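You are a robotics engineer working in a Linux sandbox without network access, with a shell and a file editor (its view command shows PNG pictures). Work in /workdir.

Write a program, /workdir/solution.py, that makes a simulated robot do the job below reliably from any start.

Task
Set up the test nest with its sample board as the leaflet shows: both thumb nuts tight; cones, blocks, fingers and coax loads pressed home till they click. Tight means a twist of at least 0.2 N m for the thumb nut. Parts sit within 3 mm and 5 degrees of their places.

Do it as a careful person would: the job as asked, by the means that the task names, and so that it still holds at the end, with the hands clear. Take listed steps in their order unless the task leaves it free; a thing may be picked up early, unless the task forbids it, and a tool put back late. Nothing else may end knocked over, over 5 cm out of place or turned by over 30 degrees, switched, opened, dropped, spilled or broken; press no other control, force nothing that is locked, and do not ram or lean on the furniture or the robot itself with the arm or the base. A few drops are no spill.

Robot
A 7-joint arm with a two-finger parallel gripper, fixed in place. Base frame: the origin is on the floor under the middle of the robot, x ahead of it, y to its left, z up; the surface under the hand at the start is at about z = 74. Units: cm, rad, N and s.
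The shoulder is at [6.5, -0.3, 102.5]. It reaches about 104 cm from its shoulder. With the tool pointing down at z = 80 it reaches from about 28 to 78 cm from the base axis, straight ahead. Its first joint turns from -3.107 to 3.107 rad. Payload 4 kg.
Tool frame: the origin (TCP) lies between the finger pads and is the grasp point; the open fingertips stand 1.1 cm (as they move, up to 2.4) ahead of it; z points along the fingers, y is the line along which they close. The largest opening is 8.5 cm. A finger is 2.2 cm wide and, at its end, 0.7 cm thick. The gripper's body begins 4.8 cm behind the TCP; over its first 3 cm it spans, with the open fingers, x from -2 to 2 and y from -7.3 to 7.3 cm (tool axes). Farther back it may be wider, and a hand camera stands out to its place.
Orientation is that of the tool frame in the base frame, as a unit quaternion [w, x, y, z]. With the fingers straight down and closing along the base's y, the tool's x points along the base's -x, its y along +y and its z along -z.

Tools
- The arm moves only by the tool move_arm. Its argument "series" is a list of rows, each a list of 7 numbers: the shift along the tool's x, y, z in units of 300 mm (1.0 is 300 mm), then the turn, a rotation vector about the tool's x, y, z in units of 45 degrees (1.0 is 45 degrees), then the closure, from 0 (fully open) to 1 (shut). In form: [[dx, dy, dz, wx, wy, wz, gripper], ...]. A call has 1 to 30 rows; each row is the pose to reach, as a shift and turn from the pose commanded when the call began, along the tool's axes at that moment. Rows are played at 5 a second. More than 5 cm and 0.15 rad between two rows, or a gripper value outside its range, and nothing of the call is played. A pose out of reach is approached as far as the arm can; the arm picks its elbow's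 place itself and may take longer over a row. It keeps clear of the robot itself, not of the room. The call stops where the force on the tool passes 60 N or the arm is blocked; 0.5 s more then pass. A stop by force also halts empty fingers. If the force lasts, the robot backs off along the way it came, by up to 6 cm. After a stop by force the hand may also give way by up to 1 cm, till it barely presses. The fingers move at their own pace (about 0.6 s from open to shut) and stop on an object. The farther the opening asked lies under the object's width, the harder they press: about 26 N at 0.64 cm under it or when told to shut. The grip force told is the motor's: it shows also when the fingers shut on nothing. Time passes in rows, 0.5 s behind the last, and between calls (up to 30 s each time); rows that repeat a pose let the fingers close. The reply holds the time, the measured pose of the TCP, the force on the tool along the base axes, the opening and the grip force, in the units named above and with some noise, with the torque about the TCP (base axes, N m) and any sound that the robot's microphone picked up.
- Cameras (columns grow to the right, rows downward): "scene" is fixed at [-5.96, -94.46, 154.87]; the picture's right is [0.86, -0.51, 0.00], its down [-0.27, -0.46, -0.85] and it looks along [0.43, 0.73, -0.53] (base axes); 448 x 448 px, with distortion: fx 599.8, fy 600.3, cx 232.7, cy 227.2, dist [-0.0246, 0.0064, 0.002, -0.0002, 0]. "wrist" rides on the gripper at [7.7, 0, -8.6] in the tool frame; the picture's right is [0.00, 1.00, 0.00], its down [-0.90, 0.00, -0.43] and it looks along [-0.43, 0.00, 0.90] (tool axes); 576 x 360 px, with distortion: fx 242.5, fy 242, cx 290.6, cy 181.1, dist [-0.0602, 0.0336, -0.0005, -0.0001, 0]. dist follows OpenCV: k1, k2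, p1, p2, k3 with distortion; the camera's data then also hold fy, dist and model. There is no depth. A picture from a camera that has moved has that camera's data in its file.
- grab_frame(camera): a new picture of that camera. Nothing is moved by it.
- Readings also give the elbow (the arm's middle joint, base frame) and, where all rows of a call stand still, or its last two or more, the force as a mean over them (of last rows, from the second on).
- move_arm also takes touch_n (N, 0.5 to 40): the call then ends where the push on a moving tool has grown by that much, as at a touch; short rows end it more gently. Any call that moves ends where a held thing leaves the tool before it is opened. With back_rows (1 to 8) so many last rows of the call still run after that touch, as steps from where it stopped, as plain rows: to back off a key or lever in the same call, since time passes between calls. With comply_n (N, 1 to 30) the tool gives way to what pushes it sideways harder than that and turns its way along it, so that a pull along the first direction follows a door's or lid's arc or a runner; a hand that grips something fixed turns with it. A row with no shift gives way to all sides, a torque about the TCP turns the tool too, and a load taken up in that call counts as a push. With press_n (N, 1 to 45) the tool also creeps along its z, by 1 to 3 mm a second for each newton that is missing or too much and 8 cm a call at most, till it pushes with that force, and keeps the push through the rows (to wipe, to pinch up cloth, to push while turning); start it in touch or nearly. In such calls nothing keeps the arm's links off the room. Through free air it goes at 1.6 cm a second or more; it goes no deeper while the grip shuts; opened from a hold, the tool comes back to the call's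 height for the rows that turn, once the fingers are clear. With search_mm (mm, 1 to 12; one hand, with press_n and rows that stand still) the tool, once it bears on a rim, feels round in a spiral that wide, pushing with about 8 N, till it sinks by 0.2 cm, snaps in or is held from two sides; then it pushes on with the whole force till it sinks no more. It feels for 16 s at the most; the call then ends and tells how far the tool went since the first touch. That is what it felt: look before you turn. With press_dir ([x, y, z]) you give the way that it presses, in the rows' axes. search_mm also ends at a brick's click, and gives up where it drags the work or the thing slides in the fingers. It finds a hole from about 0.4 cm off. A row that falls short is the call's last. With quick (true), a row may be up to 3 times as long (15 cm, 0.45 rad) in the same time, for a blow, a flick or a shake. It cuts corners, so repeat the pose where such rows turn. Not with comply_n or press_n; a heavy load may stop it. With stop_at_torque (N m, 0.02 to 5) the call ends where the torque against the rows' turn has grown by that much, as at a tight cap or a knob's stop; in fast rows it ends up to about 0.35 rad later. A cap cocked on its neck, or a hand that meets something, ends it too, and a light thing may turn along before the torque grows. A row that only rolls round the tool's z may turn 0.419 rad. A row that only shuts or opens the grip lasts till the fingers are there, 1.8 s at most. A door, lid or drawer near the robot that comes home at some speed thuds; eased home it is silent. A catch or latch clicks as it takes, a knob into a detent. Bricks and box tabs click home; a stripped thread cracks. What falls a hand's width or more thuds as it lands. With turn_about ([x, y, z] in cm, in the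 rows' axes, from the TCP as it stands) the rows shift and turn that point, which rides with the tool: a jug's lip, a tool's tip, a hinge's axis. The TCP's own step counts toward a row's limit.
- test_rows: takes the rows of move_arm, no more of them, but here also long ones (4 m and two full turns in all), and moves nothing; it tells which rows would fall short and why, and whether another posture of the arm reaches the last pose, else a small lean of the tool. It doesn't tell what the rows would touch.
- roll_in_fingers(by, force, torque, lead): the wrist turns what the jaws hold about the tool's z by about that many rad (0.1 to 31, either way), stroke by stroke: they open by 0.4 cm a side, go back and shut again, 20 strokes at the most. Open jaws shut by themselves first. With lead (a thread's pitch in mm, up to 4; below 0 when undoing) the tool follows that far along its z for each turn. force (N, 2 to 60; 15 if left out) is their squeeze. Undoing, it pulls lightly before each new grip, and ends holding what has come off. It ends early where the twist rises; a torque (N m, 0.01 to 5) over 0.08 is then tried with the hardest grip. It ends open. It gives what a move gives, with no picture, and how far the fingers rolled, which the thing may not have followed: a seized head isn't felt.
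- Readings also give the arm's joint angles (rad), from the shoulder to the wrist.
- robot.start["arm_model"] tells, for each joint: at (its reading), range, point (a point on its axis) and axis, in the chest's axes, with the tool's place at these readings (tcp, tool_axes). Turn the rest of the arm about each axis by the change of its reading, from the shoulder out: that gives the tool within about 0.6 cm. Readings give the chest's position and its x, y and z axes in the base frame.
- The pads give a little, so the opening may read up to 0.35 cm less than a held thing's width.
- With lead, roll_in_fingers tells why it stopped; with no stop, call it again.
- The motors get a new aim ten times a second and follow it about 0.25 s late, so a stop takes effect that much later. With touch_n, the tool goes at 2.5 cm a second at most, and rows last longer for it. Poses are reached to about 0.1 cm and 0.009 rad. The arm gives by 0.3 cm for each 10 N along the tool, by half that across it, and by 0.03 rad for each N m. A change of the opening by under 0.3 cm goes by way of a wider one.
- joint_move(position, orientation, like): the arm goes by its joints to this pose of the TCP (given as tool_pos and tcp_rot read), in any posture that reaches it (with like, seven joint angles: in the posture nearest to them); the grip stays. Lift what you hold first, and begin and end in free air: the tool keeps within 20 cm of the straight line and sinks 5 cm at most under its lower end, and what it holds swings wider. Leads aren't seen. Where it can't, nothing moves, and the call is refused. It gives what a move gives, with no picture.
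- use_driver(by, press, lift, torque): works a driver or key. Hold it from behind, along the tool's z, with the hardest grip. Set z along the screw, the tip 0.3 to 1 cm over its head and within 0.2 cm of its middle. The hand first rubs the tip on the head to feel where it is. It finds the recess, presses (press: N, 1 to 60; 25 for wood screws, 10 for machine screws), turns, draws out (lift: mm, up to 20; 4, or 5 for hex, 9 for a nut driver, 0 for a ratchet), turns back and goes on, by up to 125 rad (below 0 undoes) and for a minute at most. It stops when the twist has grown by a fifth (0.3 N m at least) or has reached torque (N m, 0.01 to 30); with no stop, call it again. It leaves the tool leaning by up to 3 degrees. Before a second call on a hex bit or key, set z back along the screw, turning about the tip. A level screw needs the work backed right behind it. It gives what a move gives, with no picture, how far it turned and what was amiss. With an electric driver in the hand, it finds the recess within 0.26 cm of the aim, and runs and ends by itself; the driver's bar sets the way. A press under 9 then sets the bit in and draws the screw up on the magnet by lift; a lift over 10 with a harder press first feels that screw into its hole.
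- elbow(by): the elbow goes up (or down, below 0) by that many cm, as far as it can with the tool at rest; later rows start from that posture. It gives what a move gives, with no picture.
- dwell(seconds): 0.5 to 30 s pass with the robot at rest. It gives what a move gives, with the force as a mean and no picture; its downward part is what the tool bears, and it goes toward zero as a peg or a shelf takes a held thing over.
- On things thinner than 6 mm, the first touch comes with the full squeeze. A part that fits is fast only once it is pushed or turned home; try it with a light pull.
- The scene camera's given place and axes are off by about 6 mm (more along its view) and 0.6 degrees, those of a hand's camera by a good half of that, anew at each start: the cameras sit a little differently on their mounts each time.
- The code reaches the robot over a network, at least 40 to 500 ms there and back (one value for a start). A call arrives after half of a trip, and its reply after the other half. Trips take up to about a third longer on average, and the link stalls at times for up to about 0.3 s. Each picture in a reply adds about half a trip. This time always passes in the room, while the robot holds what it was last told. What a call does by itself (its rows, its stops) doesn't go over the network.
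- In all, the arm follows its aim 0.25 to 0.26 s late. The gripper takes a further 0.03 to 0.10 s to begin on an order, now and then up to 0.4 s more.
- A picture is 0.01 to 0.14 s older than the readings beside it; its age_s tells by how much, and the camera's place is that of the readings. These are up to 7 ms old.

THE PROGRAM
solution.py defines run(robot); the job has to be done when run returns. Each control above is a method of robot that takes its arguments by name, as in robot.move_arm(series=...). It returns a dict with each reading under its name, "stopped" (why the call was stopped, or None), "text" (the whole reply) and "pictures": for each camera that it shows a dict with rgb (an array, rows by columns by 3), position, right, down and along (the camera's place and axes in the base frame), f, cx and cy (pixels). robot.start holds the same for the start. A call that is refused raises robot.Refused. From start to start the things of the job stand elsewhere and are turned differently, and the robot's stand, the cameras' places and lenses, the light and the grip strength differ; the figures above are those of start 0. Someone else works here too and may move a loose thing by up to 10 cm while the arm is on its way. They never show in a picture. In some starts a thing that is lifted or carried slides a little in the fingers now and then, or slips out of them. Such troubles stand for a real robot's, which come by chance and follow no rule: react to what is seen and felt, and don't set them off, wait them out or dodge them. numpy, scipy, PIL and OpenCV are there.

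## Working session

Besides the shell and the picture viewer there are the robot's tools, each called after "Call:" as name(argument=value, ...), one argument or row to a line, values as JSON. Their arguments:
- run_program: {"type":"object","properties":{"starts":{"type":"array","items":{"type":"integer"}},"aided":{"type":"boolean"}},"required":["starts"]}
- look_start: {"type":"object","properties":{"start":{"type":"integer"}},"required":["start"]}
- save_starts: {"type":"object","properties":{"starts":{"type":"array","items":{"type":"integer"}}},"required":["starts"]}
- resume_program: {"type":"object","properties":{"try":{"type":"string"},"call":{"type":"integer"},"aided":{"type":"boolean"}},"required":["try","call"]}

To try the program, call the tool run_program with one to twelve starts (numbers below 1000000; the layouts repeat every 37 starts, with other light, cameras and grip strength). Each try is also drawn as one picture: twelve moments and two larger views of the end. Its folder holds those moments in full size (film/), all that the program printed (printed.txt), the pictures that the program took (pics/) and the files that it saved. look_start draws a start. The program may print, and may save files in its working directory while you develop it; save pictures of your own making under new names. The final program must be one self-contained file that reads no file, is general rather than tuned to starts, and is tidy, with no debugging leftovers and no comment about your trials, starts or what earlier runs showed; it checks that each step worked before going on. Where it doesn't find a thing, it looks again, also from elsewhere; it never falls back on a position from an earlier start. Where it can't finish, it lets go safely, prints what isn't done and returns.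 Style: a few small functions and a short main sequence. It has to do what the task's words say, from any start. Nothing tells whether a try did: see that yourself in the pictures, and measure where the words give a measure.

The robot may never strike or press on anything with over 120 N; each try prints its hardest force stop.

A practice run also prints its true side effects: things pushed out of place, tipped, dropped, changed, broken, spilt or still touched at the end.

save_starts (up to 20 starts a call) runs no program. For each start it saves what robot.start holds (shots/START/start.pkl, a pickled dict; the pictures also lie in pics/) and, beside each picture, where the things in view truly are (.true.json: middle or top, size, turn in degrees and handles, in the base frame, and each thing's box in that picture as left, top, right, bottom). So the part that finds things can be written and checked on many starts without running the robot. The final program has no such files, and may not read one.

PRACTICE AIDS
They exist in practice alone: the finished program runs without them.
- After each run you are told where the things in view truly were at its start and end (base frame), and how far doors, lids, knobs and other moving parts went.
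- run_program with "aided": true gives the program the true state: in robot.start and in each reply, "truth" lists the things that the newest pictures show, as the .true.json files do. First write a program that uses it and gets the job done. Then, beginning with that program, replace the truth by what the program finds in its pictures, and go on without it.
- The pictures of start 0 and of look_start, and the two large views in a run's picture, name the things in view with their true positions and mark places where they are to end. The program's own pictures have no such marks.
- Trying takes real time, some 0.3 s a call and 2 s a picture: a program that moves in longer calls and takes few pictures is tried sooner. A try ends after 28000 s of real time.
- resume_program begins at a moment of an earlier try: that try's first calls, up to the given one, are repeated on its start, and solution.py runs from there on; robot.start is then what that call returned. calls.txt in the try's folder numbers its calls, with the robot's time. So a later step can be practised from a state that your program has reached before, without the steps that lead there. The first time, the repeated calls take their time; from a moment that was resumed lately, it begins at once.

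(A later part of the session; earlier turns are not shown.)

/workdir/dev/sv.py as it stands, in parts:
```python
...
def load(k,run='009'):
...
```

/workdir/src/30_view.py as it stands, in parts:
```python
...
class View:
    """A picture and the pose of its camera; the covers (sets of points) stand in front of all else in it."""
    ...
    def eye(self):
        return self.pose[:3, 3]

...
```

```bash
cd /workdir && cat src/70_planning.py
```

```text
# ---------------------------------------------------------------- room for the hand

COLUMN = Thing(Kind('robot', 0, Shape(rods=[rod(7, -5, 36)], step=1), [], []), shift(*SHOULDER[:2], BENCH))


class Room:
    """The things that the hand has to keep clear of."""

    def __init__(self, things):
        self.things = [*things, COLUMN]
        self.points = np.vstack([thing.skin for thing in self.things])

    def clearance(self, T, opening, far=1.5):
        """The gap between the hand and the nearest thing, up to far."""
        boxes = hand_boxes(opening)
        local = carry(inv(T), self.points[norm(self.points - carry(T, (0, 0, -14))) < 24 + far])
        gap = far
        for part in boxes[:8], boxes[8:]:
            near = local[((local > part[:, :, 0].min(0) - far) & (local < part[:, :, 1].max(0) + far)).all(1)]
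            over = np.abs(near[:, None] - part.mean(2)) - (part[:, :, 1] - part[:, :, 0]) / 2
            gap = min(gap, (norm(np.maximum(over, 0)) + np.minimum(over.max(2), 0)).min(initial=far))
        tips = carry(T, box_corners(boxes[[0, 1, 4, 5]]))
        return min(gap, self.gap(tips, far), carry(T, box_corners(boxes[8:]))[:, 2].min() - BENCH)

    def gap(self, points, far=1.5):
        """The gap between some points and the nearest thing, up to far."""
        middle = points.mean(0)
        reach = norm(points - middle).max() + far
        return min([far] + [thing.distance(points).min() for thing in self.things
                            if norm(thing.at - middle) < thing.shape.radius + reach])


def box_corners(boxes):
    return np.vstack([boxes[:, range(3), sides] for sides in itertools.product((0, 1), repeat=3)])


def lowest_fingertip(T, opening):
    return carry(T, box_corners(hand_boxes(opening)[:8]))[:, 2].min()


def raised(T, z):
    """The pose lifted to a height, and drawn in or out as far as the arm needs for that."""
    outward = unit((T[:3, 3] - SHOULDER) * (1, 1, 0))
    for radial in 0, -1, -2, 2, -4, 4, -7, 7, -11, -16, -22:
        pose = shift(radial * outward + (z - T[2, 3]) * Z) @ T
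        if joints_for(pose, 0.05 * (radial == 0)) is not None:
            return pose
    return None


def route(start, goal, room, opening, load=()):
    """Rows that lead up, across and down clear of all things; load holds the points of a held thing."""
    def gap(T, far=2.5):
        points = carry(T, load) if len(load) else np.zeros((0, 3))
        below = min(points[:, 2].min(initial=np.inf), lowest_fingertip(T, opening)) - BENCH
        return min(room.clearance(T, opening, far), room.gap(points, far) if len(load) else far, below)

    ends = min(gap(start), gap(goal)) - 0.1
    for lift in 0, 3, 6, 9, 13, 18, 24, 31:
        height = max(start[2, 3], goal[2, 3]) + lift
        A, B = raised(start, height), raised(goal, height)
        if A is None or B is None:
            continue
        q0, q1 = joints_for(A, 0.05), joints_for(B, 0.05)
        count = int(max(np.abs(q1 - q0).max() / 0.13, apart(A, B)[0] / 4)) + 2
        while True:
            across = [pose_for(q) for q in np.linspace(q0, q1, count)]
            if all(len(steps_between(*pair)) == 1 for pair in itertools.pairwise(across)):
                break
            count += 1
        up, down = (steps_between(*leg) if apart(*leg)[0] > 0.01 else [] for leg in ((start, A), (B, goal)))
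        needed = min(2.4, 0.4 * apart(start, goal)[0] + 8 * apart(start, goal)[1])
        if all(gap(T) > needed for T in across) and all(gap(T) > min(ends, 1) for T in up + down):
            return up, across[1:], down
    return None


# ---------------------------------------------------------------- ways to take a thing and to leave it

@dataclass(eq=False)
class Grip:
    """Two opposite faces or lines of a thing: the frame's y crosses them, half gives their extent in x and z.

    The fingertips stay above floor; fits tells whether the thing can be put into its seat like that.
    """
    frame: np.ndarray
    width: float
    half: tuple
    floor: float = -9.0
    fits: bool = True


@dataclass(eq=False)
class Plan:
    """A grasp (the tool's pose in the thing's frame), and the thing's poses where it is taken and left."""
    grasp: np.ndarray
    width: float
    opening: float
    source: np.ndarray
    cost: float
    target: np.ndarray = None
    short: float = 0.0


def across(z0, z1, width, floor=-9.0):
    return Grip(shift(0, 0, (z0 + z1) / 2), width, (0, (z1 - z0) / 2), floor)


def endwise(z0, z1):
    return Grip(shift(0, 0, (z0 + z1) / 2) @ turn(HALF / 2 * X), z1 - z0, (0.05, 0.05), fits=False)


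SIDEWAYS = turn(HALF / 2 * Z)
GRIPS = {CONE: [across(0.4, 2.7, 1.4, 0.35), endwise(-1, 3.8)],
         BLOCK: [Grip(shift(0, 0, 1.5), 2.8, (0.9, 0.6), 0.85),
                 Grip(shift(0, 0, 1.06), 2.8, (0.7, 0.8), fits=False),
                 Grip(shift(0, 0, 1.06) @ SIDEWAYS, 1.8, (0.8, 0.8), fits=False)],
         BOARD: [Grip(shift(-1.4, 0, 0.5) @ spin, 3.2, (0.8, 0.2), 0.24) for spin in (UPRIGHT, SIDEWAYS)],
         SLEEVE: [across(2.5, 5, 2.18, 2.2), endwise(0, 5)],
         PLATE: [Grip(shift(0, 0, 0.4), 5.02, (0.8, 0.4), -0.5)],
         NUT: [across(0.55, 1.5, 2.76, 0.3)],
         FINGER: [across(0, 1.37, 1.38, -1.2), endwise(-2.9, 1.37)],
         LOAD: [across(0.2, 1.05, 1.44, 0.15), endwise(0, 2.33)]}
OFFSETS = np.array(list(itertools.product(np.arange(-1.2, 1.21, 0.1), [0], np.arange(-0.3, 2.01, 0.05))))
FINGERTIP_GAP, RELEASE_GAP = 0.1, 0.35
# Tweaks of a grasp for tight places: a shift along the pads, a rise over the bench, a skew about the upright.
PLAIN = [(0, 0, 0)]
SHIFTED = [(-0.5, 0, 0), (0.5, 0, 0), (-0.8, 0, 0), (0.8, 0, 0), (0, 0.3, 0)]
SKEWED = [(side, rise, skew) for skew in (-0.25, 0.25, -0.5, 0.5) for side, rise, _ in PLAIN + SHIFTED[2:]]


def spins(kind):
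    return [turn(angle * Z) for angle in np.arange(0, FULL - 1e-6, kind.period or FULL / 24)]


def is_upright(T):
    return T[2, 2] > 0.85


def levelled(thing):
    """A thing's pose; a round one that does not stand is turned about its axis till its y is level."""
    T = thing.pose
    return T if thing.kind.period or abs(T[2, 2]) > 0.97 else T @ turn(heading(T[2]) * Z)


def backed(T, by):
    return T @ shift(0, 0, -by)


def lifted(T, by):
    return shift(0, 0, by) @ T


def reachable(*poses):
    return all(joints_for(T) is not None for T in poses)


def seat_in_pads(grip, attitude, source, side, rise):
    """Shifts the tool till its pads cover a grip best, with the fingertips over the floors; gives grasp and cover."""
    offsets = OFFSETS[np.abs(OFFSETS[:, 0] - side) < 0.05] if side else OFFSETS
    contact = np.array(list(itertools.product(np.linspace(-1, 1, 5), [0], np.linspace(-1, 1, 9))))
    x, _, z = np.moveaxis(contact * (grip.half[0], 0, grip.half[1]) @ attitude[:3, :3] - offsets[:, None], 2, 0)
    cover = (np.clip((1.05 - np.abs(x)) / 0.25, 0, 1) * np.clip((-z - 0.05) / 0.25, 0, 1)).mean(1)
    tips = offsets[:, None] + [(a, b * (grip.width / 2 + 1.2), 0) for a, b in corners(1.1, 1)]
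    frame = grip.frame @ attitude
    cover *= carry(frame, tips)[..., 2].min(1) > grip.floor - 1e-6
    cover *= carry(source @ frame, tips)[..., 2].min(1) > BENCH + FINGERTIP_GAP + rise
    best = np.argmax(cover - 0.08 * np.abs(offsets[:, 0]) - 0.03 * np.abs(offsets[:, 2] - 0.9))
    return frame @ shift(offsets[best] - fingertip(grip.width) * Z), cover[best]


def ways_to_take(thing, room, pitches, fitting, tweaks=PLAIN):
    """Yields plans for taking a thing, with the tool pitched by one of these angles against its grip's z."""
    grips = [grip for grip in GRIPS[thing.shape] if grip.fits or not fitting]
    pitches = [pitch for pitch in pitches if pitch >= 0 or thing.kind.period]
    for grip, spin, pitch, roll, (side, rise, skew) in itertools.product(
            grips, spins(thing.kind), np.radians(pitches), (0, HALF), tweaks):
        source = turn(skew * Z, carry(thing.pose, grip.frame[:3, 3])) @ levelled(thing) @ spin
        attitude = turn(pitch * Y) @ DOWN @ turn(roll * Z)
        tool = source @ grip.frame @ attitude
        if tool[2, 2] > -0.45 or abs(tool[2, 1]) > 0.45 or tool[2, 0] < -0.45:
            continue
        if joints_for(backed(tool, 1.5), 0.1) is None:
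            continue
        grasp, cover = seat_in_pads(grip, attitude, source, side, rise)
        tool = source @ grasp
        if cover < (0.4 if fitting else 0.25) or not reachable(tool, backed(tool, 6), lifted(tool, 2)):
            continue
        skin = carry(inv(tool), thing.skin)
        span = 2 * np.abs(skin[np.abs(skin[:, 0]) < 1.2, 1]).max() if skew else grip.width
        for gap in 0.55, 0.3:
            free = min(room.clearance(backed(tool, by), span + 2 * gap) for by in (0, 2, 6))
            if free > 0.12:
                cost = (1 - cover + 0.25 / free + 2 * (0.55 - gap) + 1.5 * (1 + tool[2, 2]) + 2 * abs(skew)
                        + 3 * abs(tool[2, 1]) * (abs(source[2, 2]) < 0.5) + 0.5 * (thing.kind.period == 0 and not grip.fits))
                yield Plan(grasp, grip.width, span + 2 * gap, source, cost)
                break


def ways_to_leave(plan, kind, goal, floor, stroke, room):
    """Yields (cost, target, short) for each way of bringing a held thing down to a goal over a given stroke."""
    opening = plan.width + 2 * RELEASE_GAP
    for spin in spins(kind):
        tool = goal @ spin @ plan.grasp
        if tool[2, 2] > -0.45 or abs(tool[2, 1]) > 0.45 or tool[2, 0] < -0.45:
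            continue
        short = max(0.0, floor + FINGERTIP_GAP - lowest_fingertip(tool, opening))
        tool = lifted(tool, short)
        if short < 1.4 and reachable(tool, lifted(tool, stroke + 2), backed(tool, 3)):
            free = min(room.clearance(T, opening) for T in (lifted(tool, 0.15), lifted(tool, 2), backed(tool, 2)))
            if free > 0.12:
                strain = np.abs(joints_for(tool)[[4, 6]]) @ (0.1, 0.05)
                yield 0.25 / free + 1.5 * (1 + tool[2, 2]) + short + strain, goal @ spin, short


def best_plan(takes, kind, goal, floor, stroke, room):
    """The cheapest of the plans that can also leave the thing at a goal, or None."""
    leaves, best = {}, None
    for plan in sorted(takes, key=lambda plan: plan.cost):
        key = plan.grasp.round(2).tobytes()
        if key not in leaves and len(leaves) < 12:
            leaves[key] = list(ways_to_leave(plan, kind, goal, floor, stroke, room))
        first = joints_for(plan.source @ plan.grasp)
        for cost, target, short in leaves.get(key, ()):
            cost += plan.cost + 0.04 * abs(joints_for(lifted(target @ plan.grasp, short))[6] - first[6])
            if best is None or cost < best.cost:
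                best = replace(plan, cost=cost, target=target, short=short)
    return best


@dataclass(eq=False)
class Seat:
    """Where a part belongs on its host, how far above that it first meets the nest, and whether it clicks home."""
    kind: Kind
    host: str
    pose: np.ndarray
    stroke: float
    clicks: bool = False


def plan_fitting(thing, seat, goal, room):
    """A plan that takes a thing straight to its seat, or None."""
    pitches = [0] if is_upright(thing.pose) else [] if thing.shape is NUT else [-45, -30, 30, 45]
    floor = goal[2, 3] if thing.shape is FINGER else BENCH
    for tweaks in [PLAIN] if thing.shape is NUT else [PLAIN, SHIFTED[:2]]:
        plan = best_plan(ways_to_take(thing, room, pitches, True, tweaks), thing.kind, goal, floor, seat.stroke, room)
        if plan and plan.cost < 5:
            return plan
    return None


def free_spots(kind, room, outline, near):
    """Places on the bench within easy reach that have room all round, the best first."""
    cells = np.array(list(itertools.product(*[np.arange(-70, 70, 3.0)] * 2, [0]))) + (*SHOULDER[:2], BENCH)
    reach = norm((cells - SHOULDER)[:, :2])
    cells = cells[(reach > 34) & (reach < 66)]
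    edge = np.array([cv2.pointPolygonTest(outline.astype(np.float32), tuple(cell[:2]), True) for cell in cells])
    free = np.minimum(cKDTree(room.points[:, :2]).query(cells[:, :2])[0], edge) - kind.shape.radius
    worth = np.minimum(free, 8) - 0.04 * norm(cells - near) - 0.1 * np.abs(norm((cells - SHOULDER)[:, :2]) - 54)
    spots = []
    for k in np.argsort(-worth):
        if free[k] > 1.5 and len(spots) < 4 and all(norm(cells[k] - spot) > 10 for spot in spots):
            spots.append(cells[k])
    return spots


def plan_staging(thing, seat, goal, room, outline):
    """A plan that puts a thing down where the next grasp can do more with it, or None."""
    kind = thing.kind
    stands = [UPRIGHT] * (thing.shape not in (CONE, FINGER))
    side = turn(HALF / 2 * Y)
    lies = [lifted(side, -carry(side, thing.shape.skin)[:, 2].min())] * (not is_upright(thing.pose) or not stands)
    spots = free_spots(kind, room, outline, goal[:3, 3])
    for tweaks in PLAIN, SHIFTED, SKEWED:
        takes = list(ways_to_take(thing, room, range(-165, 181, 15), False, tweaks))
        for rest, spot in itertools.product(stands + lies, spots if takes else ()):
            outward = heading(spot - SHOULDER)
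            for yaw in [0] if rest is UPRIGHT and not kind.period else HALF + np.radians([0, 45, -45, 90, -90, 180]):
                stage = shift(spot) @ turn((outward + yaw) * Z) @ rest
                plan = best_plan(takes, kind, stage, BENCH, 1, room)
                if plan and plan.short < 0.5 and (kind.shape is NUT and rest is not UPRIGHT
                                                  or plan_fitting(Thing(kind, plan.target), seat, goal, room)):
                    return plan
    return None
```

```bash
cd /workdir && cat src/80_job.py src/85_handling.py dev/build.sh dev/debug.py dev/run_a.py dev/run_x.py dev/sv.py
```

```text
# ---------------------------------------------------------------- the bench as it is known

def seats(name, places, z, stroke, clicks=False, host='base'):
    return [Seat(KINDS[name], host, shift(x, y, z), stroke, clicks) for x, y in places]


STEPS = [seats('cone', CONE_HOLES, DECK, 1.0, True),
         [seat for paint, x in POCKETS.items() for seat in seats(paint + ' block', [(x, 0)], DECK, 0.6, True)],
         seats('board', [(0, 0)], BOARD_SEAT, 1.1),
         seats('sleeve', POSTS, DECK, POST_TOP - DECK),
         seats('plate', [(0, 0)], PLATE_SEAT, POST_TOP - PLATE_SEAT),
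         seats('nut', POSTS, PLATE_TOP, POST_TOP - PLATE_TOP),
         seats('finger', FINGER_HOLES, PLATE_TOP - PLATE_SEAT, 2.9, True, 'plate'),
         seats('load', JACKS, 3.65, 0.95, True)]
OVERHEAD = 105.0


def radial_pose(azimuth, radius, tilt, z=OVERHEAD):
    """The tool at a radius from the shoulder's axis, with the camera outward and the fingers tilted outward."""
    return shift(*SHOULDER[:2], 0) @ turn(azimuth * Z) @ shift(radius, 0, z) @ turn(-tilt * Y) @ DOWN


class Work:
    """The arm, what is known of the bench, and the thing in the hand."""

    def __init__(self, robot):
        self.robot, self.arm = robot, Arm(robot)
        self.things, self.outline = [], None
        self.held, self.in_hand = None, None

    def named(self, name):
        return next((thing for thing in self.things if thing.kind.name == name), None)

    def others(self, thing):
        return [other for other in self.things if other is not thing and other is not self.held]

    def goal(self, seat):
        return self.named(seat.host).pose @ seat.pose

    def look(self):
        view = self.arm.look()
        if self.named('leaflet'):
            view.cover(self.named('leaflet').skin)
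        return view

    def travel(self, goal):
        """Takes the tool to a pose in free air."""
        arm = self.arm
        load = carry(self.in_hand, self.held.shape.skin[::3]) if self.held else ()
        legs = route(arm.aim, goal, Room(self.others(None)), arm.opening, load)
        if legs is None:
            raise Mishap('no way leads there')
        up, over, down = legs
        change = joints_for(over[-1], 0.2) - arm.joints
        if abs(change[2]) + 0.3 * abs(change[6]) < 0.45:
            arrived = arm.play(up + over + down)
        else:
            stops = np.linspace(-1, len(over) - 1, int(abs(change[0]) / 1.2) + 2).round().astype(int)[1:]
            arrived = arm.play(up) and all(arm.swing(over[k]) for k in stops) and arm.play(down)
        if not arrived:
            raise Mishap(f'the arm was stopped on its way ({arm.stopped})')

    def place(self, thing, pose):
        """Notes a thing's new pose; the parts that are fitted go with the base."""
        move = pose @ inv(thing.pose)
        for other in self.things:
            if other is thing or (other.done and thing.shape is BASE):
                other.pose = move @ other.pose


def bench_azimuths(start):
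    """The range of directions from the shoulder in which the scene camera shows the bench."""
    scene = View(start['pictures']['scene'])
    pixels = np.argwhere(has_paint(scene.paints, 'bench'))[::7, ::-1]
    points = scene.on_level(pixels, BENCH) - SHOULDER
    return np.percentile(heading(points[norm(points[:, :2]) < 90].T), [1.5, 98.5])


def overview(work, arcs=((40, 0.38, 0.5), (60, 0.4, 0.38))):
    """Pictures of the whole bench from arcs overhead, each given by its radius, tilt and step."""
    arm = work.arm
    ends = sorted(bench_azimuths(work.robot.start), key=lambda end: abs(end - heading(arm.pose[:3, 3] - SHOULDER)))
    poses = []
    for radius, tilt, step in arcs:
        poses += [radial_pose(azimuth, radius, tilt) for azimuth in spread(*(0.9 * np.array(ends) + 0.1 * np.mean(ends)), step)]
        ends.reverse()
    arm.line(lifted(arm.aim, max(0, OVERHEAD - arm.aim[2, 3])))
    arm.swing(poses[0])
    views = []
    for pose in poses:
        arm.line(pose)
        views.append(arm.look())
    return views


def views_round(work, point, distance, yaws, tilts):
    """Pictures of a point from several sides; yaw 0 has the camera outward."""
    views = []
    for yaw, tilt in zip(yaws, tilts):
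        attitude = turn((heading(point - SHOULDER) + yaw) * Z) @ turn(-tilt * Y) @ DOWN
        camera = attitude @ work.arm.mount
        pose = shift(point - distance * camera[:3, 2] - camera[:3, 3]) @ attitude
        if reachable(pose) and Room(work.others(None)).clearance(pose, work.arm.opening, 3) > 2.5:
            work.travel(pose)
            views.append(work.look())
    return views


def survey(work):
    """Finds all things on the bench, and sets the hand camera right by the nest's base."""
    arm = work.arm
    views = overview(work)
    work.outline = bench_outline(views)
    kind = KINDS['base']
    guess = max(Chart(views, work.outline, 0.6).guesses(kind, UPRIGHT), key=lambda guess: guess[0])[1]
    base = settle(kind, guess, views, [])
    arm.correction = calibrate([base], views, arm.correction)
    work.things = [settle(kind, base.pose, views, [])]
    work.things += search(KINDS['leaflet'], 1, Chart(views, work.outline, 0.6), work.things)
    close = views_round(work, work.things[0].at, 27, (-2.4, -1.2, 0, 1.2, 2.4, 0), (0, 0.25, 0, 0.25, 0, 0.6))
    arm.correction = calibrate(work.things[:1], views + close, arm.correction)
    for view in views:
        view.cover(work.named('leaflet').skin)
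    charts = Chart(views + close, work.outline, 0.6), Chart(views + close, work.outline)
    for kind in list(KINDS.values())[2:]:
        work.things += search(kind, kind.count, charts[int(kind.shape.radius < 9)], work.things)
    log('survey', len(close), arm.correction[:3, 3], min((round(t.score, 2), t.kind.name) for t in work.things))
    keep('survey', views + close, work.things)


# ---------------------------------------------------------------- taking and fitting

def refit(work, thing, views):
    """Fits a thing anew in close pictures; tells whether it is still there."""
    found = settle(thing.kind, thing.pose, views, work.others(thing), thing.askew)
    log('  refit', thing.kind.name, found.score, found.at - thing.at, apart(found.pose, thing.pose)[1])
    if found.score > SEEN:
        work.place(thing, found.pose)
    return found.score > SEEN


def take(work, thing, plan):
    """Looks at a thing from close by, grips it and lifts it."""
    arm, before = work.arm, thing.pose
    arm.grip(plan.opening + 2)
    work.travel(backed(plan.source @ plan.grasp, 6))
    views = [work.look()]
    if thing.askew:
        views += views_round(work, thing.at, 20, (-1, 1), (0.3, 0.3))
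        work.travel(backed(plan.source @ plan.grasp, 6))
        thing.pose, score = fit(thing.shape, thing.pose, views, ASKEW, screens_near(thing.at, work.others(thing)))
        log('  askew', score, thing.at - carry(before, thing.shape.middle))
    elif not refit(work, thing, views):
        raise Mishap(f'the {thing.kind.name} is gone')
    tool = thing.pose @ inv(before) @ plan.source @ plan.grasp
    arm.grip(plan.opening)
    arm.line(backed(tool, 3))
    arm.home_in(backed(tool, 3), 0.1)
    if not arm.line(tool, 0.3, touch_n=4):
        log('  touched', (inv(tool) @ arm.pose)[:3, 3], arm.force)
    else:
        arm.home_in(tool)
    e0 = (inv(tool) @ arm.pose)[:3, 3]
    arm.grip(0)
    work.held, work.in_hand = thing, inv(arm.pose) @ tool @ inv(plan.grasp)
    log('  gripped', arm.opening, plan.width, e0, (inv(tool) @ arm.pose)[:3, 3], arm.force)
    if arm.opening < plan.width - 0.6:
        raise Mishap('nothing gripped')
    ok = arm.line(lifted(arm.aim, 2), 0.7)
    log('  lifted', ok, arm.opening, arm.force)


def sounds(arm):
    return [line for line in arm.text.split('\n') if not line.startswith(('time', 'tool_pos', 'tcp_rot', 'wrist_f', 'moment', 'grip', 'joint a', 'elbow', 'chest'))]


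def fit_into_seat(work, plan, seat):
    arm, thing, host = work.arm, work.held, work.named(seat.host)
    local = inv(host.pose) @ plan.target
    work.travel(lifted(plan.target @ plan.grasp, seat.stroke + 1.5))
    view = work.look()
    held = view.tool @ work.in_hand
    seen, score = fit(thing.shape, held, [view], np.array([0.2, 0.2, 0.1, 0.02, 0.04, 0.04]), (), (5, 3, 2, 1.5), view.tool[:3, :3])
    log('  in hand', score, (carry(seen, thing.shape.middle) - carry(held, thing.shape.middle)) @ view.tool[:3, :3], rotvec(seen @ inv(held)) @ view.tool[:3, :3] * 57.3)
    if score > 0.3:
        work.in_hand = inv(view.tool) @ seen
    found, score = fit(host.shape, host.pose, [view], RESTING, [(thing.shape, seen)] + screens_near(host.at, work.others(host)))
    log('  host', score, found[:3, 3] - host.pose[:3, 3], apart(found, host.pose)[1] * 57.3)
    keep(f'hover{len([t for t in work.things if t.done])}', [view], work.things)
    work.place(host, found)
    tool = host.pose @ local @ inv(work.in_hand)
    above = lifted(tool, seat.stroke + 0.4)
    arm.line(above)
    arm.home_in(above)
    f0 = arm.force
    state = lambda: (arm.pose[:3, 3] - tool[:3, 3], arm.force - f0, arm.opening, sounds(arm))
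    arm.line(lifted(tool, plan.short - 0.1 * (plan.short == 0)), 0.15 if seat.stroke < 3 else 0.25, touch_n=5)
    log('  down', *state())
    depth = arm.pose[2, 3] - tool[2, 3]
    if thing.shape is NUT:
        arm.play([arm.aim] * 3, press_n=5)
        log('  bear', *state())
        for k in range(3):
            arm.note(work.robot.roll_in_fingers(by=31, force=20, torque=0.3, lead=1.25))
            log('  roll', *state())
            if arm.pose[2, 3] - tool[2, 3] < 0.1 or 'twist' in arm.text: break
        arm.aim = arm.pose
    elif plan.short == 0 and (seat.clicks or depth > 0.2):
        search = dict(search_mm=4) if depth > seat.stroke - 0.25 else {}
        arm.play([arm.aim] * 8, press_n=30 if seat.clicks else 8, press_dir=(-arm.aim[2, :3]).tolist(), **search)
        log('  press', search, *state())
        arm.line(lifted(arm.aim, 0.6 * seat.clicks))
    arm.grip(plan.width + 2 * RELEASE_GAP)
    thing.pose, thing.done, work.held = host.pose @ local, True, None
    arm.line(backed(arm.aim, 3), 1)
    arm.aim = arm.pose
    if plan.short > 0:
        top = carry(thing.pose, (0, 0, thing.shape.skin[:, 2].max()))
        T = min((shift(top + fingertip(0) * Z) @ turn((heading(host.pose[:, 0]) + a) * Z) @ DOWN for a in (0, HALF)), key=lambda T: abs(joints_for(T, 1)[6] - arm.joints[6]))
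        arm.grip(0)
        work.travel(lifted(T, 3))
        keep(f'loose{len([t for t in work.things if t.done])}', [work.look()], work.things)
        arm.home_in(lifted(T, 3), 0.1)
        tool = T
        arm.line(T, 0.2, touch_n=5)
        log('  top', *state())
        arm.play([arm.aim] * 8, press_n=30)
        log('  push', *state())
        arm.line(lifted(arm.aim, 4))
        arm.aim = arm.pose


def put_down(work, plan):
    arm, thing = work.arm, work.held
    tool = lifted(plan.target @ inv(work.in_hand), plan.short)
    work.travel(lifted(tool, 2))
    arm.home_in(lifted(tool, 2), 0.1)
    arm.line(lifted(tool, -0.05), 0.25, touch_n=3)
    log('  put', arm.pose[:3, 3] - tool[:3, 3], arm.force)
    arm.grip(plan.width + 1.2)
    thing.pose, thing.askew, work.held = plan.target, False, None
    arm.line(backed(arm.aim, 3), 1)


def fill(work, seat):
    for attempt in range(3):
        goal = work.goal(seat)
        loose = sorted((t for t in work.things if t.kind is seat.kind and not t.done), key=lambda t: norm(t.at - goal[:3, 3]))
        t0 = time.process_time()
        plans = [(plan_fitting(t, seat, goal, Room(work.others(t))), t) for t in loose]
        plans = sorted((p for p in plans if p[0]), key=lambda p: p[0].cost)
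        if plans:
            plan, thing = plans[0]
            log(seat.kind.name, 'direct', plan.cost, plan.short, time.process_time() - t0, work.arm.text[:12])
            take(work, thing, plan)
            return fit_into_seat(work, plan, seat)
        for thing in loose:
            plan = plan_staging(thing, seat, goal, Room(work.others(thing)), work.outline)
            if plan:
                log(seat.kind.name, 'staging', plan.cost, plan.short, time.process_time() - t0)
                take(work, thing, plan)
                put_down(work, plan)
                break
        else:
            raise Mishap('no plan')
#!/bin/bash
# usage: build.sh [runfile]  - development build
cd /workdir; cat src/[1-8]*.py dev/debug.py ${1:-src/90_main.py} > solution.py; python3 -c "exec(open('solution.py').read())" && wc -l solution.py


import pickle, time, os
np.set_printoptions(precision=2, suppress=True, linewidth=250)
_ROBOT = [None]
def log(*a):
    print(*[('%.2f' % x if isinstance(x, (float, np.floating)) else x) for x in a], flush=True)
def keep(name, views, things):
    pickle.dump(dict(views=[{k: v for k, v in view.__dict__.items() if k not in ('tones', 'paints')} for view in views],
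                     things=[(t.kind.name, t.pose, t.score, t.askew, t.done) for t in things]), open(name + '.pkl', 'wb'))


def run(robot):
    import traceback
    work = Work(robot); arm = work.arm
    try:
        survey(work)
        for seat in itertools.chain(*STEPS):
            fill(work, seat)
        keep('end', views_round(work, work.named('base').at, 25, (0, 1.5, -1.5), (0.5, 0.5, 0.5)), work.things)
    except Exception as e:
        log(''.join(traceback.format_exception(e)[-3:]), arm.text)
    log('cpu', time.process_time())


def run(robot):
    work = Work(robot); arm = work.arm
    survey(work)
    pickle.dump((work.outline, arm.correction), open('state.pkl', 'wb'))
    base = work.named('base')
    spot = free_spots(KINDS['nut'], Room(work.things), work.outline, base.at)[0]
    T = shift(spot + 8 * Z) @ turn(heading(spot - SHOULDER) * Z) @ DOWN
    work.travel(T); V = []
    for o in (8.54, 5, 2.8, 1.4, 0):
        arm.grip(o); v = work.look(); v.opening = arm.opening; V.append(v)
    keep('pads', V, [])
    R = {}
    for name, step, kw in (('.05', .05, {}), ('.15', .15, {}), ('.5', .5, {}), ('.15t', .15, dict(touch_n=10))):
        E = []
        for k in range(5):
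            arm.line(lifted(T, 1), step); a = (arm.pose - lifted(T, 1))[:3, 3]
            arm.line(T, step, **kw); b = (arm.pose - T)[:3, 3]
            arm.play([T] * 3); E.append(np.r_[a, b, (arm.pose - T)[:3, 3]])
        R[name] = np.array(E)
    pickle.dump(R, open('err.pkl', 'wb'))
    out = []
    for p in (spot, carry(base.pose, (-8.3, -5, DECK))):
        T = shift(p + (fingertip(0) + 0.7) * Z) @ turn(heading(base.pose[:, 0]) * Z) @ DOWN
        if not reachable(T): T = T @ turn(HALF * Z)
        work.travel(lifted(T, 3)); arm.line(T); arm.home_in(T); f0 = arm.force
        arm.line(lifted(T, -1.3), 0.07, touch_n=2); out.append(arm.pose[2, 3] - fingertip(0) - p[2])
        arm.play([arm.aim] * 6, press_n=5); out.append(arm.pose[2, 3] - fingertip(0) - p[2])
        arm.line(lifted(T, 3)); arm.aim = arm.pose
    log('touch', np.array(out))
    log('cpu', time.process_time(), [k.name for k in KINDS.values() if sum(t.kind is k for t in work.things) < k.count])
import pickle,time,glob,json,sys,os
for f in sorted(glob.glob('/workdir/src/[1-8]*.py')): exec(compile(open(f).read(),f,'exec'))
np.set_printoptions(precision=2,suppress=True,linewidth=200)
def P(x,y,z,yaw=0): return shift(x,y,z)@turn(yaw*Z)
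def load(k,run='009'):
    d=f'/workdir/runs/{run}_start{k}/'; pics=[pickle.load(open(d+f'S{i}.pkl','rb')) for i in range(len(glob.glob(d+'S*.pkl')))]
    views=[]
    for p in pics:
        T=shift(p['tool_pos']); T[:3,:3]=p['R']; views.append(View(p,np.eye(4),[carry(T,list(itertools.product(*(b+[-.2,.2])))) for b in hand_boxes(8.54)[:8]]))
    truth=json.load(open(f'/workdir/shots/{k%37}/pics/000_scene.true.json'))
    truth=truth if isinstance(truth,list) else truth['things']
    for p in pics:
        for t in p['truth'] or []:
            if not any(o['name']==t['name'] and norm(np.subtract(o['centre'],t['centre']))<.6 for o in truth): truth.append(t)
    return views,truth
class Th:
    def __init__(s,shape,pose,name=''): s.shape=shape; s.pose=pose; s.name=name
    at=property(lambda s:s.pose[:3,3])
SH={'test nest base':BASE,'sample board':BOARD,'spacer sleeve':SLEEVE,'press plate':PLATE,'guide cone':CONE,'probe block':BLOCK,'thumb nut':NUT,'push finger':FINGER}
def true_things(truth):
    out=[]
    for t in truth:
        sh=SH.get(t['name'])
        if sh is None: print('other',t); continue
        c=np.array(t['centre']); y=np.radians(t['yaw'])
        if t['name']=='push finger':
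            if t['tilt']<80: continue
            T=P(*c,y)@turn(np.pi/2*X)@shift(-sh.middle)
        elif t['tilt']>2: continue
        else: T=P(c[0],c[1],t['foot_top_z'][0]+(1 if sh is CONE else 0),y)
        out.append(Th(sh,T,t['name']))
    return out
def draw(view,items,S=3,crop=None):
    im=cv2.resize(view.rgb[:,:,::-1],None,fx=S,fy=S,interpolation=cv2.INTER_CUBIC)
    for sh,T in items:
        e=visible_edges(view,sh,T,[i for i in items if i[1] is not T])[0]
        if len(e):
            for u in view.project(carry(T,e)): cv2.circle(im,tuple(int(x) for x in ((u+.5)*S-.5)*16),11,(255,0,255),-1,cv2.LINE_AA,4)
    if crop is not None:
        c,w,h=crop; u=view.project(np.array([c],float))[0]*S; im=cv2.getRectSubPix(im,(w,h),(float(u[0]),float(u[1])))
    return im
def unkeep(run,name):
    d=pickle.load(open(f'/workdir/runs/{run}/{name}.pkl','rb')); views=[]
    for w in d['views']:
        v=View.__new__(View); v.__dict__.update(w); views.append(v)
    return views,[Thing(KINDS[n],T,s,a,dn) for n,T,s,a,dn in d['things']]
def crop(view,im,c,w,h,S):
    u=view.project(np.array([c],float))[0]*S; return cv2.getRectSubPix(im,(w,h),(float(u[0]),float(u[1])))
```

View /workdir/start0/pics/000_scene.png

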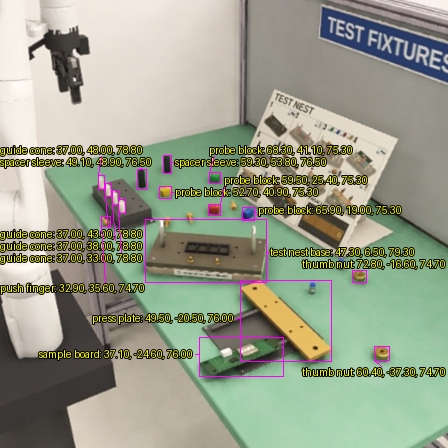

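```bash
cd /workdir && cat > dev/t9.py <<'E'
exec(open('/workdir/dev/sv.py').read())
np.set_printoptions(precision=3)
for k in range(12):
    d=f'/workdir/runs/009_start{k}/'; pics=[pickle.load(open(d+f'S{i}.pkl','rb')) for i in range(len(glob.glob(d+'S*.pkl')))]
    A=[];B=[];Rs=[]
    for p in pics:
        v=View(p); R=np.array(p['R']); A.append(np.hstack([R,np.eye(3)])); B.append(v.given[:3,3]-p['tool_pos']); Rs.append(Rotation.from_matrix(R.T@v.given[:3,:3]).as_rotvec())
    A=np.vstack(A);B=np.hstack(B)
    x=np.linalg.lstsq(A,B,rcond=None)[0]; r=(A@x-B).reshape(-1,3)
    x0=np.linalg.lstsq(A[:,:3],B,rcond=None)[0]; r0=(A[:,:3]@x0-B).reshape(-1,3)
    print(k,len(pics),x,r.std(0),'| no b',x0,r0.std(0),'rot',np.mean(Rs,0),np.std(Rs,0)*1000)
E
python3 dev/t9.py; cat runs/014_start0/calls.txt | head -30; ls runs/014_start0 runs/014_start0/pics | head -40; cat runs/014_start0/pics/005_wrist.json
```

```text
0 12 [ 7.654 -0.015 -8.58   0.128  0.097  0.088] [0.009 0.017 0.019] | no b [ 7.781 -0.084 -8.632] [0.051 0.062 0.021] rot [-0.349 -0.348  1.542] [0.95  1.038 0.696]
1 11 [ 7.682  0.005 -8.664  0.1   -0.126  0.014] [0.024 0.042 0.01 ] | no b [ 7.767  0.105 -8.651] [0.068 0.059 0.011] rot [-0.349 -0.347  1.543] [2.283 0.989 1.284]
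2 12 [ 7.688 -0.006 -8.644 -0.083  0.06   0.016] [0.025 0.02  0.01 ] | no b [ 7.63  -0.058 -8.678] [0.037 0.044 0.013] rot [-0.349 -0.349  1.541] [1.054 0.89  0.697]
3 12 [ 7.674 -0.018 -8.572  0.114 -0.115  0.105] [0.018 0.016 0.015] | no b [ 7.786  0.08  -8.647] [0.056 0.06  0.021] rot [-0.349 -0.349  1.542] [0.986 0.669 0.56 ]
4 12 [ 7.643  0.003 -8.549 -0.007  0.145  0.129] [0.022 0.018 0.021] | no b [ 7.66  -0.111 -8.678] [0.072 0.025 0.021] rot [-0.348 -0.35   1.542] [1.358 0.99  0.877]
5 12 [ 7.628 -0.01  -8.597  0.004  0.113  0.087] [0.038 0.046 0.032] | no b [ 7.654 -0.102 -8.679] [0.061 0.053 0.032] rot [-0.352 -0.349  1.542] [1.672 2.57  0.75 ]
6 10 [ 7.654  0.013 -8.644  0.025  0.174  0.038] [0.017 0.026 0.033] | no b [ 7.701 -0.13  -8.669] [0.08  0.032 0.031] rot [-0.347 -0.349  1.541] [1.437 1.031 0.961]
7 12 [ 7.732 -0.023 -8.778  0.032  0.15  -0.107] [0.045 0.039 0.02 ] | no b [ 7.753 -0.134 -8.66 ] [0.083 0.045 0.019] rot [-0.349 -0.349  1.542] [1.311 1.551 1.191]
8 13 [ 7.667 -0.02  -8.57   0.117 -0.142  0.106] [0.027 0.022 0.02 ] | no b [ 7.775  0.099 -8.646] [0.078 0.057 0.023] rot [-0.348 -0.349  1.543] [1.011 1.491 1.229]
9 12 [ 7.672  0.01  -8.62   0.038 -0.164  0.066] [0.034 0.024 0.026] | no b [ 7.802  0.083 -8.649] [0.084 0.038 0.019] rot [-0.349 -0.349  1.542] [1.088 1.664 1.283]
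10 10 [ 7.687  0.007 -8.683 -0.128  0.126 -0.   ] [0.026 0.023 0.022] | no b [ 7.62  -0.128 -8.703] [0.059 0.064 0.024] rot [-0.347 -0.348  1.541] [1.353 0.904 0.676]
11 12 [ 7.687  0.005 -8.708 -0.093 -0.08  -0.03 ] [0.033 0.04  0.023] | no b [ 7.602  0.059 -8.703] [0.052 0.057 0.028] rot [-0.349 -0.347  1.541] [1.588 1.663 1.24 ]
1 0.9 s move_arm
2 7.8 s joint_move
3 8.6 s move_arm
4 8.6 s grab_frame
5 10.9 s move_arm
6 11.0 s grab_frame
7 12.6 s move_arm
8 12.6 s grab_frame
9 15.0 s move_arm
10 15.0 s grab_frame
11 16.7 s move_arm
12 16.8 s grab_frame
13 18.6 s move_arm
14 18.6 s grab_frame
15 21.0 s move_arm
16 21.0 s grab_frame
17 22.6 s move_arm
18 22.6 s grab_frame
19 24.4 s move_arm
20 24.4 s grab_frame
21 26.8 s move_arm
22 26.8 s grab_frame
23 28.4 s move_arm
24 28.5 s grab_frame
25 30.2 s move_arm
26 30.3 s grab_frame
27 44.3 s joint_move
28 45.5 s move_arm
29 45.5 s grab_frame
30 48.2 s move_arm
runs/014_start0:
calls.txt
err.pkl
film
film.png
pads.pkl
pics
printed.txt
solution.py
state.pkl
survey.pkl

runs/014_start0/pics:
000_scene.json
000_scene.png
000_wrist.json
000_wrist.png
005_wrist.json
005_wrist.png
007_wrist.json
007_wrist.png
009_wrist.json
009_wrist.png
012_wrist.json
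012_wrist.png
014_wrist.json
014_wrist.png
016_wrist.json
016_wrist.png
019_wrist.json
019_wrist.png
021_wrist.json
021_wrist.png
023_wrist.json
023_wrist.png
026_wrist.json
026_wrist.png
028_wrist.json
028_wrist.png
030_wrist.json
{"position": [28.31, 38.07, 115.87], "right": [0.8623, -0.5064, 0.0029], "down": [-0.5054, -0.8603, 0.0674], "along": [-0.0317, -0.0596, -0.9977], "f": 242.5, "cx": 290.6, "cy": 181.1, "fy": 242.0, "dist": [-0.0602, 0.0336, -0.0005, -0.0001, 0], "model": "radial", "age_s": 0.027}
```

```bash
cd /workdir && python3 -c "
import pickle,numpy as np
np.set_printoptions(precision=2,suppress=True,linewidth=200)
for k in (0,7):
    R=pickle.load(open(f'runs/014_start{k}/err.pkl','rb'))
    for n in ('.05','.15t'): print(k,n);print(R[n])
"; grep -n -i -A6 "nut direct" runs/013_start0/printed.txt | cut -c1-420 | head -40;  grep -n "roll\|bear" runs/013_start0/printed.txt | cut -c1-520 | tail
```

```text
0 .05
[[ 0.06  0.   -0.1  -0.13  0.06 -0.04 -0.12  0.06 -0.02]
 [ 0.07 -0.04  0.05  0.08 -0.03 -0.02  0.08 -0.03 -0.01]
 [ 0.    0.01 -0.06 -0.15 -0.01  0.04 -0.14 -0.01  0.05]
 [-0.02  0.07 -0.03  0.    0.04 -0.02  0.    0.04 -0.01]
 [-0.02 -0.04  0.11  0.05 -0.11 -0.04  0.06 -0.11 -0.03]]
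0 .15t
[[ 0.06  0.07 -0.01 -0.04  0.06  0.05 -0.03  0.06  0.08]
 [-0.02 -0.01  0.04  0.1   0.    0.07  0.1  -0.01  0.09]
 [ 0.01 -0.09 -0.07  0.02 -0.02  0.11  0.02 -0.02  0.11]
 [-0.02 -0.02  0.01  0.06  0.08 -0.02  0.06  0.08  0.  ]
 [ 0.08  0.04 -0.05  0.14  0.04  0.02  0.14  0.03  0.05]]
7 .05
[[ 0.01 -0.03  0.02  0.   -0.01 -0.02  0.   -0.02  0.  ]
 [ 0.    0.    0.03 -0.03  0.    0.01 -0.02 -0.01  0.01]
 [ 0.    0.    0.02 -0.03  0.01  0.01 -0.03  0.01  0.01]
 [ 0.06 -0.06 -0.04  0.09 -0.01 -0.03  0.08 -0.02 -0.01]
 [ 0.04 -0.04  0.04  0.03  0.05  0.02  0.04  0.04  0.04]]
7 .15t
[[ 0.03  0.03  0.04 -0.06  0.03 -0.05 -0.04  0.02 -0.01]
 [ 0.11  0.02  0.09 -0.02 -0.05 -0.03  0.   -0.05  0.  ]
 [-0.08  0.   -0.03  0.07  0.    0.05  0.06  0.    0.06]
 [-0.05 -0.02 -0.01  0.04  0.01 -0.03  0.05  0.    0.  ]
 [ 0.02 -0.01  0.    0.04 -0.02 -0.04  0.04 -0.03 -0.02]]
120:nut direct 0.67 0.00 3.11 time: 607.4
121-
122-  refit nut 0.87 [-0.13  0.01  0.  ] 0.00
123-  gripped 2.77 2.76 [-0.04  0.    0.02] [-0.03 -0.    0.02] [-0.4 -0.6 -0.7]
124-  lifted True 2.77 [ 0.2 -0.4 -1. ]
125-  in hand 0.87 [-0.17  0.17 -0.02] [ 0.16  0.54 -0.01]
126-  host 0.73 [ 0.06  0.03 -0.01] 0.15
--
132:nut direct 0.68 0.00 1.34 time: 671.1
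133-
134-  refit nut 0.80 [-0.15  0.01  0.  ] 0.00
135-  gripped 0.00 2.76 [-0.    0.04  0.01] [-0.01  0.03  0.  ] [ 0.3  0.  -0.4]
136-  File "solution.py", line 1259, in fill
137-    take(work, thing, plan)
138-    ~~~~^^^^^^^^^^^^^^^^^^^
10:  press {'search_mm': 4} [-0.02 -0.13 -0.17] [0.2 0.3 1.8] 1.36 ['mean force: [-0.44, -0.88, 9.34]', "joints allow a turn about the tool's z of: [2.967, -5.411]", 'the tool went since the first touch: [-0.05, -0.33, -1.05]', 'heard: snap', 'stopped in row 8: it sank and bears again, or is held from two sides; the commanded pose is now the measured one']
19:  press {'search_mm': 4} [-0.32 -0.08 -0.14] [-1.   1.4  1. ] 1.36 ['mean force: [-0.49, -0.65, 9.04]', "joints allow a turn about the tool's z of: [3.491, -4.538]", 'the tool went since the first touch: [-0.27, 0.17, -1.05]', 'heard: snap', 'stopped in row 8: it sank and bears again, or is held from two sides; the commanded pose is now the measured one']
37:  press {'search_mm': 4} [-0.21 -0.05 -0.38] [ 0.5 -0.3  2. ] 1.42 ['mean force: [-0.49, -0.35, 9.66]', "joints allow a turn about the tool's z of: [3.142, -5.061]", 'the tool went since the first touch: [-0.27, -0.11, -1.32]', 'heard: snap', 'stopped in row 8: it sank and bears again, or is held from two sides; the commanded pose is now the measured one']
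46:  press {'search_mm': 4} [-0.33 -0.04 -0.11] [-0.4 -0.8 -0.1] 2.82 ['mean force: [-3.75, 1.45, 8.13]', "joints allow a turn about the tool's z of: [3.316, -5.061]", 'the tool went since the first touch: [-0.16, -0.04, -0.63]', 'stopped in row 8: it sank and bears again, or is held from two sides; the commanded pose is now the measured one']
96:  press {'search_mm': 4} [-0.15 -0.18 -0.1 ] [-0.7 -0.6  1.6] 2.05 ['mean force: [0.15, -0.46, 3.77]', "joints allow a turn about the tool's z of: [3.665, -4.887]", 'the tool went since the first touch: [-0.26, -0.31, -7.33]', 'stopped in row 8: it sank and bears again, or is held from two sides; the commanded pose is now the measured one']
119:  press {'search_mm': 4} [-0.26 -0.1  -0.01] [0.6 0.  0.2] 4.99 ['mean force: [-0.7, -0.24, 3.22]', "joints allow a turn about the tool's z of: [3.316, -4.887]", 'the tool went since the first touch: [-0.28, -0.14, -2.3]', 'stopped in row 8: it sank and bears again, or is held from two sides; the commanded pose is now the measured one']
128:  bear [ 0.07 -0.03  1.42] [-1.5  0.5  5.1] 2.77 ['mean force: [-1.53, 0.42, 3.82]', "joints allow a turn about the tool's z of: [4.363, -4.363]"]
129:  roll [ 0.01 -0.4   1.12] [-0.1  0.2 -0.1] 0.00 ['mean force: [-0.38, -0.03, 0.28]', 'fingers rolled: 4.014', 'strokes: 2', 'stopped: the grip shut on nothing']
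130:  roll [ 0.01 -0.4   1.12] [0.2 0.7 0.2] 0.00 ['mean force: [-0.12, 0.01, 0.23]', 'fingers rolled: 0.0', 'strokes: 0', 'stopped: the jaws are shut, and hold nothing']
131:  roll [ 0.01 -0.4   1.12] [ 0.1 -0.7 -0.1] 0.00 ['mean force: [0.0, 0.05, 0.01]', 'fingers rolled: 0.0', 'strokes: 0', 'stopped: the jaws are shut, and hold nothing']
```

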